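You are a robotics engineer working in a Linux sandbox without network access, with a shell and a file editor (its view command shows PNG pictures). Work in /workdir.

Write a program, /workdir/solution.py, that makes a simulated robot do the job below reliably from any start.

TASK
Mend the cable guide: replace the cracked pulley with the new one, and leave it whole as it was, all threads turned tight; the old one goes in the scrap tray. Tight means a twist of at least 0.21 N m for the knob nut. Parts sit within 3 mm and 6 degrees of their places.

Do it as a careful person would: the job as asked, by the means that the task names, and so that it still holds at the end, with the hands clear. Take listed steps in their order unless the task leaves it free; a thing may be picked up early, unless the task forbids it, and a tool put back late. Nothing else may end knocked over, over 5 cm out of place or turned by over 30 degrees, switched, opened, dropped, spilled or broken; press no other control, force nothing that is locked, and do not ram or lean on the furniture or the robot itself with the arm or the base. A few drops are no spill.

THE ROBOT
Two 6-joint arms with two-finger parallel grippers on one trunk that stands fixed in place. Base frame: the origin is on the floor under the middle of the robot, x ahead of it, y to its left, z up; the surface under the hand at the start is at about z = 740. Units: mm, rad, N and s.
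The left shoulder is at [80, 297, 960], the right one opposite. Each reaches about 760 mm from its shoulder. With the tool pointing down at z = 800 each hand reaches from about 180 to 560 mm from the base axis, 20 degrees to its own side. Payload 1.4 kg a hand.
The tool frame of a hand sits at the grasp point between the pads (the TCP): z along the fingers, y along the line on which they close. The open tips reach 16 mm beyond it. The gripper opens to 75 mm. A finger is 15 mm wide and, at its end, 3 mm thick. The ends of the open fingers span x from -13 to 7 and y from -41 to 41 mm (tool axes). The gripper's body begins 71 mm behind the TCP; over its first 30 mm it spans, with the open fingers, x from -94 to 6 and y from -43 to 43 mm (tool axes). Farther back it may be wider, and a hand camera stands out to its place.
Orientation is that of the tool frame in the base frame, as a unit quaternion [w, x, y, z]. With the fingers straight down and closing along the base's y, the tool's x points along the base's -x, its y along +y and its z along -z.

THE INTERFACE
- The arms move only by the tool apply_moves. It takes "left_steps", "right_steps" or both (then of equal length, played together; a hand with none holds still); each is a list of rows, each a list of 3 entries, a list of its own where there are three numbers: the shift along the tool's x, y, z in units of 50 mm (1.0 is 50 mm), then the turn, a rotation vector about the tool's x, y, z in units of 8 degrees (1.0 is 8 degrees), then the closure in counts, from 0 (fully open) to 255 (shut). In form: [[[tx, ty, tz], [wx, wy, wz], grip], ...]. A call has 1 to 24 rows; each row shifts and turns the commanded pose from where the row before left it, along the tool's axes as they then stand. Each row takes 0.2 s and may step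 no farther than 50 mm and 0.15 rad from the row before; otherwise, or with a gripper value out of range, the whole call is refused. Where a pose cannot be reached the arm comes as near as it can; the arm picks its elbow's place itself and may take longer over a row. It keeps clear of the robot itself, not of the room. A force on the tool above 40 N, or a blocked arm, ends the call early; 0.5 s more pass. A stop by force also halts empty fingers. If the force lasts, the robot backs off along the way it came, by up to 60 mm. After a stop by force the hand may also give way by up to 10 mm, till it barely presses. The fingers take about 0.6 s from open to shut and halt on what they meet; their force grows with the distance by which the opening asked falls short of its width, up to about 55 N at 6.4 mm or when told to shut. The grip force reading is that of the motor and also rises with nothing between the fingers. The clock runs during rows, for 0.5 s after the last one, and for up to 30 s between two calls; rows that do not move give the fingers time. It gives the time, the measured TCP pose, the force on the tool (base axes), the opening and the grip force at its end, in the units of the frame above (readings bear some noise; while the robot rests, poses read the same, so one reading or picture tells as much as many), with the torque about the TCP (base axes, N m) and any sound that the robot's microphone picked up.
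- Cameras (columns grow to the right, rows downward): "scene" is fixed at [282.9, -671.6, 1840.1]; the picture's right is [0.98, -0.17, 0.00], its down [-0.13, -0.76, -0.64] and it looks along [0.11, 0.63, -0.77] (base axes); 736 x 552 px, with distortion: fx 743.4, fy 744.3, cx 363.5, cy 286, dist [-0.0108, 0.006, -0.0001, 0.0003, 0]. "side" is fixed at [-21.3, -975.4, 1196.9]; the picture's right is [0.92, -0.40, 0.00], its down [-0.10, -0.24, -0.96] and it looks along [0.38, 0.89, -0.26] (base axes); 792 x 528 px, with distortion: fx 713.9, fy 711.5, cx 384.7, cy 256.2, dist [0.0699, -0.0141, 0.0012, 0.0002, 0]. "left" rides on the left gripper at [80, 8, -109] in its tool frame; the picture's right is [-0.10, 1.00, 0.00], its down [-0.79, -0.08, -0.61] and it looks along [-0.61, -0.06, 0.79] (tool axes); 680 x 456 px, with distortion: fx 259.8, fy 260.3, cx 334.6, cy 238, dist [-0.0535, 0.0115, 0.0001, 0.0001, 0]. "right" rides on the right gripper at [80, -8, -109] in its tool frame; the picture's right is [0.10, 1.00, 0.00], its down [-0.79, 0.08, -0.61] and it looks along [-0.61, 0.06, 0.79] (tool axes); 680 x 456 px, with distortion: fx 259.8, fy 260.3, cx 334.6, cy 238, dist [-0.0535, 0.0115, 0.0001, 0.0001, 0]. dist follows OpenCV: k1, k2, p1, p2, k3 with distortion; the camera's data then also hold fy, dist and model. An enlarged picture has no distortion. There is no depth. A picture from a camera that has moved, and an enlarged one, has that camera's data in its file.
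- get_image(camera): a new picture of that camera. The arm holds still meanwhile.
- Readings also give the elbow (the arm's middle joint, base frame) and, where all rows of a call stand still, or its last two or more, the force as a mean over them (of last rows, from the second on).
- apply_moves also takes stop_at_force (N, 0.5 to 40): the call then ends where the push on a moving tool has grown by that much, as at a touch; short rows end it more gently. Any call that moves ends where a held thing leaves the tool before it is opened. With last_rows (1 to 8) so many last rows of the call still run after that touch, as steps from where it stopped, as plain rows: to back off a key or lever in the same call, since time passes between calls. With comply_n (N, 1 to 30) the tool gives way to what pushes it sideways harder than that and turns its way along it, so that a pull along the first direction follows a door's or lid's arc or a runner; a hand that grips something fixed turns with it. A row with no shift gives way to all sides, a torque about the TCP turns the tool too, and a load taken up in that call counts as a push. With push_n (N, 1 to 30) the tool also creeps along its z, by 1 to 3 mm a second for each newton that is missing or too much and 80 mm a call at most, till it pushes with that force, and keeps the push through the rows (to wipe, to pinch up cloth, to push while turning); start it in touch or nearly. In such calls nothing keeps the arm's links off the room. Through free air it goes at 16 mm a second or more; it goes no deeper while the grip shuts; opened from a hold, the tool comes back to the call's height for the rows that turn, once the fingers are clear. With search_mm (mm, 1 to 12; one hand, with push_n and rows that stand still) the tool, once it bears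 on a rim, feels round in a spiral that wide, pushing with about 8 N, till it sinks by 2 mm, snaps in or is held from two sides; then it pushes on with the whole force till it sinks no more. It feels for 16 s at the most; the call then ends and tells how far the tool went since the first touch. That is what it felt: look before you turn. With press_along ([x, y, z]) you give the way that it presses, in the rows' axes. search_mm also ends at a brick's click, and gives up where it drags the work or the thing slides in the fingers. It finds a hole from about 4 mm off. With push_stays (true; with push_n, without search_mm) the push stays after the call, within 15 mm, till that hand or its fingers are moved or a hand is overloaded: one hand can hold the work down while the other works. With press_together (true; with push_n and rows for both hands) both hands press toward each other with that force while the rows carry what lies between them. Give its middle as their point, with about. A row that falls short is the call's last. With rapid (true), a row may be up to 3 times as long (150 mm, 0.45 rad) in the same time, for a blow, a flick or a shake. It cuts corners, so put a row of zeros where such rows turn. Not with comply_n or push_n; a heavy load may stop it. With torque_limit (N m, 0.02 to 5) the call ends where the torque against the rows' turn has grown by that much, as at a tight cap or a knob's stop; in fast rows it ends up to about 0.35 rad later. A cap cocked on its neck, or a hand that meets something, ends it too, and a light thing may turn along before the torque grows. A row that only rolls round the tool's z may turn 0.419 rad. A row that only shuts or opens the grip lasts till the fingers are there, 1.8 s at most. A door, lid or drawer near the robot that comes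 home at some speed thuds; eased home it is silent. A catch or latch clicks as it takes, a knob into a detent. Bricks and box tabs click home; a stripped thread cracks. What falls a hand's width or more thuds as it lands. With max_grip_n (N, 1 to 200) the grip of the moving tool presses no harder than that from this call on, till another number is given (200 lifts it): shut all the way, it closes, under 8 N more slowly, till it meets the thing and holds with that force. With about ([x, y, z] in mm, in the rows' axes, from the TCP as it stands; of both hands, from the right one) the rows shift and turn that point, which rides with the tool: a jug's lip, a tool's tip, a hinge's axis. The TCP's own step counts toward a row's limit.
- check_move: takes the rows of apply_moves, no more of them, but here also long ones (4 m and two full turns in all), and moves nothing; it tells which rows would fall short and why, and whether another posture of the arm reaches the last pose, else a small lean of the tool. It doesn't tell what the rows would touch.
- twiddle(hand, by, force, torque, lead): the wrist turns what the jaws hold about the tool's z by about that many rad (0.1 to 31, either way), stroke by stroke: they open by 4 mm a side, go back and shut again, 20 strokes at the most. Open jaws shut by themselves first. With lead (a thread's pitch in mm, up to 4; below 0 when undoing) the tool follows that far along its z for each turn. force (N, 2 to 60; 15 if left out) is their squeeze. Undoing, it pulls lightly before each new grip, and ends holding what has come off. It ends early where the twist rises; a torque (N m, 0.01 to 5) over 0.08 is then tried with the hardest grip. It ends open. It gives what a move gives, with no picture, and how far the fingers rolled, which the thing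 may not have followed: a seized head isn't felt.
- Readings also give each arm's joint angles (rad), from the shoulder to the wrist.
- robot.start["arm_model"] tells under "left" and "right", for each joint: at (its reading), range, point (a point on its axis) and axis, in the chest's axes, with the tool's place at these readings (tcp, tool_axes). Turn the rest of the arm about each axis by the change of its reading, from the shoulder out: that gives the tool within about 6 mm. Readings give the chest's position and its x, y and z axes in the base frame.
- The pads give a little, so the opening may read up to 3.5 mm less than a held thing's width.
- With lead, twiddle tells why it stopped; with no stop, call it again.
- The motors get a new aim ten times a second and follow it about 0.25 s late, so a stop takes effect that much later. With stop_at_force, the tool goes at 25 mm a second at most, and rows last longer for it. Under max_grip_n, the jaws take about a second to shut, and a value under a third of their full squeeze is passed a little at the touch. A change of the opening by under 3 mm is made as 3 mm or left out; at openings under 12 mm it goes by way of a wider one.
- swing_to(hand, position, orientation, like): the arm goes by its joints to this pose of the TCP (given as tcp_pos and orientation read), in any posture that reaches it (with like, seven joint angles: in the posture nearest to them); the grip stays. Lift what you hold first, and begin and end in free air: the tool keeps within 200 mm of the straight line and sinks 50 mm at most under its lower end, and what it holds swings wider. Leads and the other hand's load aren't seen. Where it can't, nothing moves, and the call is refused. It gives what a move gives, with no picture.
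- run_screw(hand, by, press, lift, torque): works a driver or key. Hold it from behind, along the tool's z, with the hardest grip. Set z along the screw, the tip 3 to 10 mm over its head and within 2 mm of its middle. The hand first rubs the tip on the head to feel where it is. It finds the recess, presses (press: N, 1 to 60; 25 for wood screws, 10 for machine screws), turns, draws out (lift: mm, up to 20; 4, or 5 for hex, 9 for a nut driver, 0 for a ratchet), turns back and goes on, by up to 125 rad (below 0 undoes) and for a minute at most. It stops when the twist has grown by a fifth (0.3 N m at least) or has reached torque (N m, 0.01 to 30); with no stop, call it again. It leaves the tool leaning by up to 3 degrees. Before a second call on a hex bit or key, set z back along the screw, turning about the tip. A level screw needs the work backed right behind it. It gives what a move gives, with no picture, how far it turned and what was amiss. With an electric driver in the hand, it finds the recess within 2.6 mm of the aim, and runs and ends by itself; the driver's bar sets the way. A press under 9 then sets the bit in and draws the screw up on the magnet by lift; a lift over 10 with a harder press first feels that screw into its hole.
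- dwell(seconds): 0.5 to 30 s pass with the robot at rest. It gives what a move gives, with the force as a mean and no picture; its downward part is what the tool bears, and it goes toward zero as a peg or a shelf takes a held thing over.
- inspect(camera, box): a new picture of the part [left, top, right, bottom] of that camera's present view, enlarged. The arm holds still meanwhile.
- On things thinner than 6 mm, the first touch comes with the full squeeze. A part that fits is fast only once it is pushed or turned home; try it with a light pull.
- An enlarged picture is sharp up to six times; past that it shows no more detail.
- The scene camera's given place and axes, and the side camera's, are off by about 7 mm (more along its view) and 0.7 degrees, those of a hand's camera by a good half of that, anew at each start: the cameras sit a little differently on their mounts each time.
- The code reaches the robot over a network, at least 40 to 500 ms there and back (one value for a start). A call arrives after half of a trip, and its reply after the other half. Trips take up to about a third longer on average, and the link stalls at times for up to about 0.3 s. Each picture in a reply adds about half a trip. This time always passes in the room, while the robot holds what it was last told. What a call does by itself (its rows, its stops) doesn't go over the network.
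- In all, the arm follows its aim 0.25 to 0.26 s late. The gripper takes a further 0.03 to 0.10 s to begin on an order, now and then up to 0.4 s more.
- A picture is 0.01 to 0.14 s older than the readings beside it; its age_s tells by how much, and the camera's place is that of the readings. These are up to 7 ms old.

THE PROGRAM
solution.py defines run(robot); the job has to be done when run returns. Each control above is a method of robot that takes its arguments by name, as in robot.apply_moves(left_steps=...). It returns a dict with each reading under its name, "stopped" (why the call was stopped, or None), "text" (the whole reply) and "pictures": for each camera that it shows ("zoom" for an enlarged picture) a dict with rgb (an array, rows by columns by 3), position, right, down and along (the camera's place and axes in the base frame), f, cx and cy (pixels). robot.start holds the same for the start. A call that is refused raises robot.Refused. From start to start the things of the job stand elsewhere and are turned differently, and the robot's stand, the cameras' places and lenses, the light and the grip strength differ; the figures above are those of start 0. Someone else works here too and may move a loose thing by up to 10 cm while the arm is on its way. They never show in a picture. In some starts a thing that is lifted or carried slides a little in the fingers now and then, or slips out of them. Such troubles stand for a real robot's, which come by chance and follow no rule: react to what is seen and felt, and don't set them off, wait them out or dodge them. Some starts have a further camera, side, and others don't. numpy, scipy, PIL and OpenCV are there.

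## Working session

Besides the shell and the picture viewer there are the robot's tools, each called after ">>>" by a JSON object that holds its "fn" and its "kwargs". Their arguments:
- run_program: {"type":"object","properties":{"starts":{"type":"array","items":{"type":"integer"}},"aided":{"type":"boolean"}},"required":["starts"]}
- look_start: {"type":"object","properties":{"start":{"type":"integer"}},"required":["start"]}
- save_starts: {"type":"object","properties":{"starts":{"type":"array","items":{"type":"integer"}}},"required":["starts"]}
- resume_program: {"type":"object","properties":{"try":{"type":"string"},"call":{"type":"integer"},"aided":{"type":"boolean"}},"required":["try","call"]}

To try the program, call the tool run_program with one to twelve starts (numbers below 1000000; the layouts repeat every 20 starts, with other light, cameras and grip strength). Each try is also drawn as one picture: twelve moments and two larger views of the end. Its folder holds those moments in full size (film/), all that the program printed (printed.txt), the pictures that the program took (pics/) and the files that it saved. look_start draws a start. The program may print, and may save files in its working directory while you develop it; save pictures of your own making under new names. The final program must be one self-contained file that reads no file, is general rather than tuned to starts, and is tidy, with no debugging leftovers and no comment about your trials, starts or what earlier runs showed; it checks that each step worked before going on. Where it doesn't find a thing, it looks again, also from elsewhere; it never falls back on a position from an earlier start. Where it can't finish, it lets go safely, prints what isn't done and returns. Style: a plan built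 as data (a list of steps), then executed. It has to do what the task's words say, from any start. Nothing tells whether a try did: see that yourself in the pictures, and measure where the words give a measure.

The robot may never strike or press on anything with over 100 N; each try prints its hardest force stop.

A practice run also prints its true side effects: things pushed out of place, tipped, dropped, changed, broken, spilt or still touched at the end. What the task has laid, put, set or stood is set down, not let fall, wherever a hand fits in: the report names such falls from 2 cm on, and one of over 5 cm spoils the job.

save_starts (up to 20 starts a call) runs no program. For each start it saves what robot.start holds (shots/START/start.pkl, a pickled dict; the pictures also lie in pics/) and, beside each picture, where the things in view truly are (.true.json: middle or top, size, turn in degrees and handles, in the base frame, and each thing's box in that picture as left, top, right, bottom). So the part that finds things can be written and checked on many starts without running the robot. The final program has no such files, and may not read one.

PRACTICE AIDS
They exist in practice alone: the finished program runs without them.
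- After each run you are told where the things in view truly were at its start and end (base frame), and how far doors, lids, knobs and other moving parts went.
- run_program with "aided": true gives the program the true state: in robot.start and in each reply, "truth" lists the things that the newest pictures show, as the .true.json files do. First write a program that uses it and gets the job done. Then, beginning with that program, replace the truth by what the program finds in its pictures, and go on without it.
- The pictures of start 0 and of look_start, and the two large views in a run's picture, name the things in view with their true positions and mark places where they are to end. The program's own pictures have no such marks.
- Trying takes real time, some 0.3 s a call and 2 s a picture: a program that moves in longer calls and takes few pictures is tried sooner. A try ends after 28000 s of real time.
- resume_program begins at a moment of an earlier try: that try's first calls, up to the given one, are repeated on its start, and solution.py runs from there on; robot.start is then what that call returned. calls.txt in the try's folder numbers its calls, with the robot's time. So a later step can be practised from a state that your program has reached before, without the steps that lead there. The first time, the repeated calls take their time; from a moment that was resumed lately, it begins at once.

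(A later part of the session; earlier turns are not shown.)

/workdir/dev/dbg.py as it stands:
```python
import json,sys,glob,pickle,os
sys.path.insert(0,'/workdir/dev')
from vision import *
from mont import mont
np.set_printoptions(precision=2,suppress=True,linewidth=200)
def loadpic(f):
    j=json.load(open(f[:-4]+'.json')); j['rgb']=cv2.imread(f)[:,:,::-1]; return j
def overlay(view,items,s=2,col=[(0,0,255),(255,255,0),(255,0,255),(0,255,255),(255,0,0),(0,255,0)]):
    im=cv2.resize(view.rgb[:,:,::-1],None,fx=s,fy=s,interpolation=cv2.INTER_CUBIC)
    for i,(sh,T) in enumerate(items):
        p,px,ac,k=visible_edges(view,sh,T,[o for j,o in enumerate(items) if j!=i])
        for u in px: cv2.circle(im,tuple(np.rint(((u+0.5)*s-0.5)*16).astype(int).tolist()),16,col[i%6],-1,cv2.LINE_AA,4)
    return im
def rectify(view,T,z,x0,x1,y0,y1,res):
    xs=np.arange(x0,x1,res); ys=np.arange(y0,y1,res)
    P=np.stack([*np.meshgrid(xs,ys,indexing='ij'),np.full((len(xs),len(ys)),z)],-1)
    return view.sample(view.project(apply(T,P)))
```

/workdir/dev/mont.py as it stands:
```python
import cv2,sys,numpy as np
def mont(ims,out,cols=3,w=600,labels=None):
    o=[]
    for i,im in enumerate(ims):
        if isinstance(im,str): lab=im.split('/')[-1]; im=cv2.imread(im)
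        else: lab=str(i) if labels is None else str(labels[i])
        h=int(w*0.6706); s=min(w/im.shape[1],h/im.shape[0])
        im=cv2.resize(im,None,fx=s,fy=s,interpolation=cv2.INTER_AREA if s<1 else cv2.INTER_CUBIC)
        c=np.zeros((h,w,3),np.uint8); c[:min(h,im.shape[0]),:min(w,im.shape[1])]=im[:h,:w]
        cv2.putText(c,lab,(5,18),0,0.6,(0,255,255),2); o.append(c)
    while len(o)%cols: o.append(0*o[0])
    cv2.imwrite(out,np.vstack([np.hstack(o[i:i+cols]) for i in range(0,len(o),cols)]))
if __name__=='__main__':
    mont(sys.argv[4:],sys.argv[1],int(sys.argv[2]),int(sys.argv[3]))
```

```bash
cd /workdir && cat dev/t5.py dev/t4.py dev/x2.py dev/kin.py | head -300; ls runs/008_start4 | head; cat shots/0/pics/000_scene.true.json | head -80
```

```text
from dbg import *
from shapes import *
def truth(s): return {t['name']:t for t in json.load(open(f'shots/{s}/pics/000_scene.true.json'))['things']}
ims=[]
for s in [9,3,12,19]:
    d=pickle.load(open(f'shots/{s}/start.pkl','rb')); v=View(d['pictures']['scene']); c=truth(s)['guide frame']['centre']
    T=inv(v.pose)@flat(c[0],c[1],753)
    sc,x,y,w=find_outline(v,T@pose((0,0,8)),PLATE,40,[0.],GREEN)[0]; T=T@flat(x,y,0)
    im=rectify(v,T,8,-200,130,-100,400,0.6)[:,:,::-1].astype(np.uint8).copy()
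    for x in range(-200,130,50): cv2.line(im,(0,int((x+200)/.6)),(900,int((x+200)/.6)),(255,255,0),1); cv2.putText(im,str(x),(0,int((x+200)/.6)),0,.5,(255,255,255))
    for y in range(-100,400,50): cv2.line(im,(int((y+100)/.6),0),(int((y+100)/.6),960),(255,255,0),1); cv2.putText(im,str(y),(int((y+100)/.6),15),0,.5,(255,255,255))
    ims.append(im)
cv2.imwrite('pics/a.png',np.vstack([np.hstack(ims[:2]),np.hstack(ims[2:])]))
# beam corner (front right, top) from montage pixels
def tri(obs):
    A=[];b=[]
    for s,u in obs:
        v=View(pickle.load(open(f'shots/{s}/start.pkl','rb'))['pictures']['scene']); u=np.array(u)*736/600
        r=v.pose[:3,:3]@np.r_[(u-v.centre)/v.f,1]; r/=norm(r); M=np.eye(3)-np.outer(r,r); A.append(M); b.append(M@v.pose[:3,3])
    return np.linalg.lstsq(np.vstack(A),np.hstack(b),rcond=None)[0]
print(tri([(1,(967-600,360)),(7,(1076-600,1320-900)),(11,(730-600,320)),(13,(172,792-450)),(6,(163,1297-900)),(16,(368,1275-900))]))
print(tri([(1,(967-600,392)),(13,(178,815-450)),(16,(368,1308-900)),(11,(728-600,340))]))
# frame finding from start pictures
import time
for s in range(20):
    d=pickle.load(open(f'shots/{s}/start.pkl','rb')); c=truth(s)['guide frame']['centre']; o=[]
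    for cam in ['scene','side']:
        v=View(d['pictures'][cam]); t=time.time()
        p=find_outline(v,inv(v.pose)@flat(400,0,761),PLATE,260,np.arange(-12,13,6)*DEG,GREEN)
        o.append('%s %.2f (%3.0f %3.0f) next %.2f'%(cam,p[0][0],p[0][1]+400-c[0],p[0][2]-c[1],p[1][0]))
    print(s,*o,round(time.time()-t,2))
from dbg import *
from arm import *
def load(s):
    am,c,side,mount,nom,log=pickle.load(open(f'runs/008_start{s}/log.pkl','rb'))
    K=Chain({'arm_model':am,'chest position':c},side); D=[]
    for l in log[1:]:
        read=l['view']@inv(nom); q=K.inverse(read,l['q']); true=l['cam']@inv(mount)
        h=np.array(l['hist']); pl=h[0].copy(); w=0.002
        for x in h: pl=np.clip(pl,x-w,x+w)
        way=(h[-1]-pl)/w
        D.append((q,read,true,way,l['score']))
    return K,D,side
def feats(K,q,read,way,which):
    T,J=K.forward(q); R=T[:3,:3]; cols=[]
    Z=np.zeros((3,3))
    if 'q' in which: cols.append(J)
    if 'b' in which: cols.append(np.r_[np.eye(3),Z])
    if 'r' in which: cols.append(np.r_[Z,np.eye(3)])
    if 't' in which: cols.append(np.r_[R,Z])
    if 's' in which: cols.append(np.r_[Z,R])
    if 'p' in which: cols.append(J*way)
    if 'g' in which: cols.append((J*J[2]/300)[:,1:3])
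    if 'k' in which: cols.append(J*(q-[0,.6,1.4,1,1.57,0]))
    if '6' in which: cols.append((J*q)[:,5:])
    if 'c' in which: cols.append(np.c_[J[:,5]*np.sin(q[5]),J[:,5]*np.cos(q[5])])
    return np.hstack(cols)
W=np.array([1,1,1,200,200,200.])
for s in [4,14,9,6]:
    K,D,side=load(s); print(s,side)
    y=np.array([gap_between(d[1],d[2]) for d in D])
    for which in ['br','qb','qbr','brts','qbrts','qbrtsp','qbrtspg','qbrtspgk']:
        A=np.array([feats(K,d[0],d[1],d[3],which) for d in D])*W[None,:,None]
        sc=np.abs(A).max((0,1)); An=A/sc
        res=[]
        for i in range(len(D)):
            m=np.arange(len(D))!=i; X=An[m].reshape(-1,An.shape[2])
            co=np.linalg.solve(X.T@X+np.eye(len(sc))*1e-3,X.T@(y[m]*W).ravel()); res.append(y[i]*W-An[i]@co)
        res=np.array(res)/W
        print('  ',which.ljust(9),res[:,:3].std(0),res[:,3:].std(0)/DEG, (co/sc*np.where(sc>50,1000,1)).round(1) if which in('qb','qbrtsp') else '')
import pickle
np.set_printoptions(precision=2,suppress=True,linewidth=200)
def run(robot):
    C=np.array([t['centre'] for t in robot.start['truth'] if t['name']=='cover bar'][0])
    G=flat(C[0],C[1],753)
    a=Arm(robot,'left'); b=Arm(robot,'right')
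    b.swing(pose((220,-420,1000),downward(-0.5)))
    a.swing(G@pose((-20,0,130),downward()))
    a.take(robot.dwell(seconds=0.6))
    v=a.picture([190,150,480,345])
    r=max((best_fit(v,Fingers(a.gap),inv(a.mount)@pose(d),[4,4,4,.007,.007,.007]) for d in np.random.normal(size=(8,3))*2.5),key=lambda r:r[1])
    a.mount=inv(r[0]); print('mount',a.mount[:3,3],r[1:])
    log=[]
    def look(first=False):
        v=a.picture([150,50,520,298]); cam=a.camera_at(v); Tg=inv(cam)@G
        oth=[(Fingers(a.gap),inv(a.mount))]
        def fit(T,sp):
            o=oth+[(BAR,T@pose((0,0,38))),(PULLEY,T@pose((0,0,10)))]+[(Shape().block(16,16,16,6,15.5),T@pose((0,y,46))) for y in(-56,56)]
            return best_fit(v,FRAME,T,sp,o,tries=15,middle=20)
        if first:
            pl=find_outline(v,Tg@pose((0,0,8)),PLATE,45,np.arange(-8,9,2)*DEG,GREEN,oth)
            r=max((fit(Tg@flat(x,y,0,w),[10,10,10,.06,.06,.06]) for s,x,y,w in pl[:2]),key=lambda r:r[1])
        else: r=fit(Tg,[3,3,3,.02,.02,.02])
        if r[1]>0.55: a.correct(v,G@inv(r[0]))
        print('  look %.2f %d'%r[1:],a.offset,rotvec(a.skew)/DEG,'tcp',(inv(G)@a.pose)[:3,3])
        log.append((a.q.copy(),a.read.copy(),a.pose.copy(),r[1]))
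    look(True)
    def at(yaw,z): return G@pose((0,56,z),downward(yaw*DEG))
    def tr():
        T=a.reply['truth']; 
        return [(t['name'][:5],t['centre'],t['yaw'],t['tilt']) for t in T if ('nut' in t['name'] and t['centre'][1]>C[1]) or 'frame' in t['name']]
    def rep(tag,T):
        e=gap_between(a.pose,T); print(tag,'t %.0f'%a.reply['time_s'],a.reply['stopped'],'miss',e[:3],e[3:]/DEG,'gap',a.gap,a.reply['left_grasp_force'],a.force,a.reply['left_wrist_torque'],tr())
    a.glide(at(0,95)); look(); z=65
    a.glide(at(0,z),speed=30); look(); a.settle(at(0,z))
    for y in [0,-9,-18,-27,-36]:
        a.glide(at(y,z)); a.settle(at(y,z),1); a.grip(255,5,max_grip_n=15); rep('grip %d'%y,at(y,z)); a.grip(110)
    for k in range(7):
        a.glide(at(-54,z)); 
        if k<2: look()
        a.settle(at(-54,z),1)
        a.grip(255,5,max_grip_n=200 if k==0 else 25); rep('shut',at(-54,z))
        a.glide(at(54,z),speed=60,learn=False); rep('turn',at(54,z))
        if k<2 or k==6: look()
        a.grip(110)
    pickle.dump(log,open('log.pkl','wb'))
    robot.inspect(camera='left',box=[280,190,390,264])
import numpy as np
from scipy.spatial.transform import Rotation as Rot
JOINTS=[0,1,3,4,5,6]
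def rot(v): return Rot.from_rotvec(v).as_matrix()
def rotvec(R): return Rot.from_matrix(R).as_rotvec()
def quat2R(q): return Rot.from_quat([q[1],q[2],q[3],q[0]]).as_matrix()
def R2quat(R):
    q=Rot.from_matrix(R).as_quat(); return [float(q[3]),float(q[0]),float(q[1]),float(q[2])]
def down(yaw=0.,tilt=0.):
    return rot([0,0,yaw])@np.diag([-1.,1,-1])@rot([0,tilt,0])
class Kin:
    def __init__(s,start,side):
        m=start['arm_model'][side]
        c=np.array(start['chest position'])
        s.at=np.array(m['at'])[JOINTS]; s.lim=np.array(m['range'])[JOINTS]
        s.pt=np.array(m['point'])[JOINTS]+c
        a=np.array(m['axis'])[JOINTS]; s.ax=a/np.linalg.norm(a,axis=1)[:,None]
        s.p0=np.array(m['tcp'])+c
        s.R0=Rot.from_matrix(np.array(m['tool_axes']).T).as_matrix()
    def fk(s,q):
        R=np.eye(3); t=np.zeros(3); A=[];P=[]
        for i in range(6):
            A.append(R@s.ax[i]); P.append(R@s.pt[i]+t)
            Ri=rot(s.ax[i]*(q[i]-s.at[i]))
            t=t+R@(s.pt[i]-Ri@s.pt[i]); R=R@Ri
        p=R@s.p0+t; A=np.array(A);P=np.array(P)
        return p,R@s.R0,np.vstack([np.cross(A,p-P).T,A.T])
    def ik(s,p,R,q=None):
        q=np.array(s.at if q is None else q,float)
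        W=np.array([1,1,1,200,200,200.])
        for it in range(60):
            pp,RR,J=s.fk(q)
            e=np.r_[p-pp,rotvec(R@RR.T)]*W
            if np.linalg.norm(e)<1e-3: break
            J=J*W[:,None]
            d=np.linalg.solve(J.T@J+np.eye(6)*min(100,np.linalg.norm(e)*2),J.T@e)
            q=np.clip(q+d*min(1,0.4/np.abs(d).max()),s.lim[:,0],s.lim[:,1])
        return q,np.linalg.norm(e)
calls.txt
film
film.png
log.pkl
pics
printed.txt
solution.py
{"time_s": 0.0, "things": [{"name": "new pulley", "centre": [546.0, 449.0, 762.0], "size": [52.0, 52.0, 18.0], "yaw": 58.0, "tilt": 0, "foot_top_z": [753.0, 771.0], "box": [384, 177, 409, 200]}, {"name": "cover bar", "centre": [482.0, 115.0, 795.0], "size": [146.0, 34.0, 8.0], "yaw": -90.0, "tilt": 0, "foot_top_z": [791.0, 799.0], "box": [384, 278, 415, 342]}, {"name": "knob nut", "centre": [482.0, 171.0, 807.0], "size": [29.0, 29.0, 16.0], "yaw": -90.0, "tilt": 0, "foot_top_z": [799.0, 815.0], "box": [385, 270, 402, 287]}, {"name": "knob nut", "centre": [482.0, 59.0, 807.0], "size": [29.0, 29.0, 16.0], "yaw": -90.0, "tilt": 0, "foot_top_z": [799.0, 815.0], "box": [398, 319, 415, 337]}, {"name": "cracked pulley", "centre": [482.0, 115.0, 772.0], "size": [52.0, 52.0, 18.0], "yaw": -90.0, "tilt": 0, "foot_top_z": [763.0, 781.0], "box": [384, 304, 414, 329]}, {"name": "guide scrap", "top": [522.0, -165.0, 757.0], "size": [114.0, 104.0], "yaw": -90.0}, {"name": "guide parts board", "centre": [452.0, 115.0, 751.0], "size": [700.0, 270.0, 22.0], "yaw": -90.0, "tilt": 0, "foot_top_z": [740.0, 761.0], "box": [312, 185, 511, 524]}, {"name": "guide frame", "centre": [482.0, 115.0, 785.0], "size": [160.0, 76.0, 64.0], "yaw": -90.0, "tilt": 0, "foot_top_z": [753.0, 817.0], "box": [371, 274, 429, 360]}, {"name": "scrap tray",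 "centre": [522.0, -165.0, 768.0], "size": [120.0, 110.0, 30.0], "yaw": -90.0, "tilt": 0, "foot_top_z": [753.0, 783.0], "box": [418, 410, 504, 495]}, {"name": "guide leaflet", "centre": [691.0, 115.0, 873.0], "size": [420.0, 193.0, 265.0], "yaw": -90.0, "tilt": 0, "foot_top_z": [740.0, 1005.0], "box": [432, 122, 615, 415]}]}
```

View /workdir/start0/pics/000_scene.png

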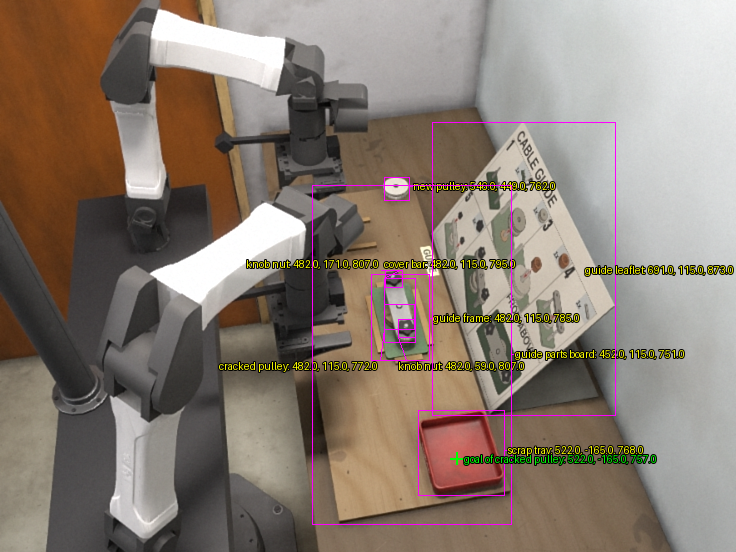

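```bash
cd /workdir && ls pics runs/002_start0/pics runs/007_start4/pics runs/003_start0/pics | head -120; cat runs/007_start4/printed.txt | cut -c1-330 | tail -40
```

```text
pics:
a.png
fv.pkl
m0.png
m10.png

runs/002_start0/pics:
000_left.json
000_left.png
000_right.json
000_right.png
000_scene.json
000_scene.png
000_side.json
000_side.png
001_zoom.json
001_zoom.png
002_zoom.json
002_zoom.png
002_zoom_T.npy
003_zoom.json
003_zoom.png
004_zoom.json
004_zoom.png
005_zoom.json
005_zoom.png
011_zoom.json
011_zoom.png
011_zoom_T.npy

runs/003_start0/pics:
000_left.json
000_left.png
000_right.json
000_right.png
000_scene.json
000_scene.png
000_side.json
000_side.png

runs/007_start4/pics:
000_left.json
000_left.png
000_right.json
000_right.png
000_scene.json
000_scene.png
000_side.json
000_side.png
004_zoom.json
004_zoom.png
005_zoom.json
005_zoom.png
008_zoom.json
008_zoom.png
010_zoom.json
010_zoom.png
042_zoom.json
042_zoom.png
048_zoom.json
048_zoom.png
052_zoom.json
052_zoom.png
058_zoom.json
058_zoom.png
093_zoom.json
093_zoom.png
095_zoom.json
095_zoom.png
mount [  77.36    7.61 -106.67] (0.8560612068542949, 117)
  look 0.84 288 [ 4.71  4.68 -0.16] [ 2.58 -0.38 -3.88] tcp [-21.19  11.98 128.74]
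  look 0.76 334 [ 2.45  2.69 -1.4 ] [ 2.85 -0.04 -3.85] tcp [ 3.85 53.49 93.8 ]
  look 0.77 228 [3.07 3.29 0.05] [ 2.35 -0.18 -3.68] tcp [-1.03 56.99 64.85]
grip 0 t 24 None miss [-0.27  1.51 -0.85] [0.07 0.29 0.13] gap 28.5 13.9 [ 2.7 -0.2 -1.2] [-0.11, 0.08, 0.06] [('knob ', [382.0, 121.0, 807.0], -90.0, 0), ('guide', [382.0, 65.0, 785.0], -90.0, 0)]
grip -9 t 32 None miss [-0.17  0.91 -0.85] [-0.27  0.26 -0.05] gap 28.2 12.9 [-2.8  2.3  0.2] [-0.07, -0.13, -0.06] [('knob ', [382.0, 121.0, 807.0], -90.0, 0), ('guide', [382.0, 65.0, 785.0], -90.0, 0)]
grip -18 t 38 None miss [-1.37  0.51  0.05] [ 0.38 -0.15  0.04] gap 27.9 12.7 [ 1.6 -0.3 -0.5] [-0.11, 0.14, 0.03] [('knob ', [382.0, 121.0, 807.0], -90.0, 0), ('guide', [382.0, 65.0, 785.0], -90.0, 0)]
grip -27 t 46 None miss [0.13 0.91 0.25] [ 0.02  0.2  -0.  ] gap 28.8 9.7 [-1.9  1.7 -0.3] [-0.13, 0.03, -0.06] [('knob ', [382.0, 121.0, 807.0], -90.0, 0), ('guide', [382.0, 65.0, 785.0], -90.0, 0)]
grip -36 t 52 None miss [-1.37  1.11 -0.25] [ 0.3   0.16 -0.02] gap 28.5 12.4 [ 1.5 -0.7  0. ] [-0.07, 0.1, 0.0] [('knob ', [382.0, 121.0, 807.0], -90.0, 0), ('guide', [382.0, 65.0, 785.0], -90.0, 0)]
  look 0.79 257 [ 4.54  1.75 -0.43] [ 2.4  -0.43 -3.55] tcp [ 1.84 55.05 63.47]
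shut t 60 None miss [0.06 1.15 1.43] [-0.11 -0.35 -0.15] gap 27.9 49.8 [ 0.4  1.  -0.1] [-0.06, 0.09, -0.09] [('knob ', [382.0, 122.0, 807.0], -90.0, 0), ('guide', [382.0, 66.0, 785.0], -90.0, 0)]
turn t 64 None miss [-5.64  0.25 -2.07] [-0.21  1.05 -1.82] gap 27.9 50.2 [ 8.3 -4.2 -2.5] [0.13, 0.38, 0.05] [('knob ', [381.0, 121.0, 808.0], 19.0, 0), ('guide', [382.0, 65.0, 785.0], -90.0, 0)]
  look 0.37 104 [ 4.54  1.75 -0.43] [ 2.4  -0.43 -3.55] tcp [ 5.64 55.75 67.07]
  look 0.77 255 [ 5.47  2.71 -0.12] [ 2.3  -0.08 -3.78] tcp [ 1.27 56.61 65.98]
shut t 77 None miss [ 0.13 -0.21 -0.48] [ 0.09 -0.5  -0.53] gap 27.9 22.2 [-0.9  1.2  0.3] [-0.03, -0.03, -0.06] [('knob ', [382.0, 121.0, 808.0], 19.0, 0), ('guide', [382.0, 65.0, 785.0], -90.0, 0)]
turn t 82 None miss [-5.87  0.19 -3.78] [-0.22  1.16 -1.68] gap 27.9 22.3 [ 8.2 -3.9 -1.7] [0.17, 0.3, 0.05] [('knob ', [381.0, 121.0, 808.0], 128.0, 0), ('guide', [382.0, 65.0, 785.0], -90.0, 0)]
  look 0.29 176 [ 5.47  2.71 -0.12] [ 2.3  -0.08 -3.78] tcp [ 5.87 55.81 68.78]
shut t 92 None miss [ 0.43  0.09 -0.08] [ 0.16  0.11 -0.26] gap 28.2 22.0 [ 2.8 -0.8 -0.7] [-0.07, 0.08, -0.05] [('knob ', [381.0, 121.0, 808.0], 128.0, 0), ('guide', [382.0, 65.0, 785.0], -90.0, 0)]
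turn t 97 None miss [-5.27  0.29 -3.38] [ 0.04  1.16 -1.68] gap 28.5 21.6 [ 9.6 -3.8  0.5] [0.26, 0.28, 0.12] [('knob ', [381.0, 121.0, 808.0], -122.0, 0), ('guide', [381.0, 65.0, 785.0], -90.0, 0)]
shut t 106 None miss [ 0.73 -0.71  0.92] [-0.06 -0.3   0.19] gap 28.2 21.9 [ 0.8  0.1 -0.2] [-0.08, 0.13, -0.04] [('knob ', [381.0, 121.0, 808.0], -122.0, 0), ('guide', [382.0, 65.0, 785.0], -90.0, 0)]
turn t 110 None miss [-5.07  0.19 -2.38] [-0.32  1.37 -1.93] gap 28.2 21.8 [ 9.3 -4.3 -0.5] [0.27, 0.19, 0.09] [('knob ', [381.0, 121.0, 809.0], -14.0, 0), ('guide', [381.0, 65.0, 785.0], -90.0, 0)]
shut t 122 None miss [0.33 0.39 0.32] [ 0.01  0.06 -0.16] gap 27.9 24.2 [ 0.9 -0.3  0.2] [-0.04, 0.15, -0.07] [('knob ', [381.0, 121.0, 809.0], -14.0, 0), ('guide', [382.0, 65.0, 785.0], -90.0, 0)]
turn t 127 None miss [-5.07  0.69 -3.18] [-0.12  0.96 -1.94] gap 27.9 24.0 [ 9.7 -3.3 -1.3] [0.25, 0.37, 0.04] [('knob ', [381.0, 121.0, 809.0], 97.0, 0), ('guide', [381.0, 65.0, 785.0], -90.0, 0)]
shut t 137 None miss [0.63 0.79 0.22] [ 0.1  -0.24 -0.53] gap 28.2 22.1 [-0.2  1.5  0.2] [-0.14, -0.02, -0.04] [('knob ', [381.0, 121.0, 809.0], 95.0, 0), ('guide', [382.0, 65.0, 785.0], -90.0, 0)]
turn t 142 None miss [-5.77 -0.51 -3.08] [-0.53  1.02 -1.69] gap 28.2 21.4 [ 7.3 -2.8 -1.2] [0.13, 0.21, 0.03] [('knob ', [381.0, 121.0, 809.0], -156.0, 0), ('guide', [381.0, 65.0, 785.0], -90.0, 0)]
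shut t 151 None miss [ 1.13 -0.71 -0.68] [-0.01 -0.45  0.19] gap 27.9 22.3 [-0.9  1.3 -0.2] [-0.02, -0.05, -0.07] [('knob ', [381.0, 121.0, 809.0], -156.0, 0), ('guide', [382.0, 65.0, 785.0], -90.0, 0)]
turn t 155 None miss [-4.97 -0.01 -3.78] [-0.27  1.01 -1.79] gap 27.9 22.4 [ 6.5 -4.5 -1.3] [0.13, 0.12, 0.06] [('knob ', [381.0, 121.0, 810.0], -47.0, 0), ('guide', [381.0, 65.0, 785.0], -90.0, 0)]
  look 0.38 106 [ 5.47  2.71 -0.12] [ 2.3  -0.08 -3.78] tcp [ 4.97 56.01 68.78]
```

```bash
cd /workdir && python3 dev/mont.py pics/a.png 3 660 runs/002_start0/pics/00[1-5]_zoom.png runs/007_start4/pics/095_zoom.png; ls runs/007_start4/pics | tail -4
```

```text
093_zoom.json
093_zoom.png
095_zoom.json
095_zoom.png
```

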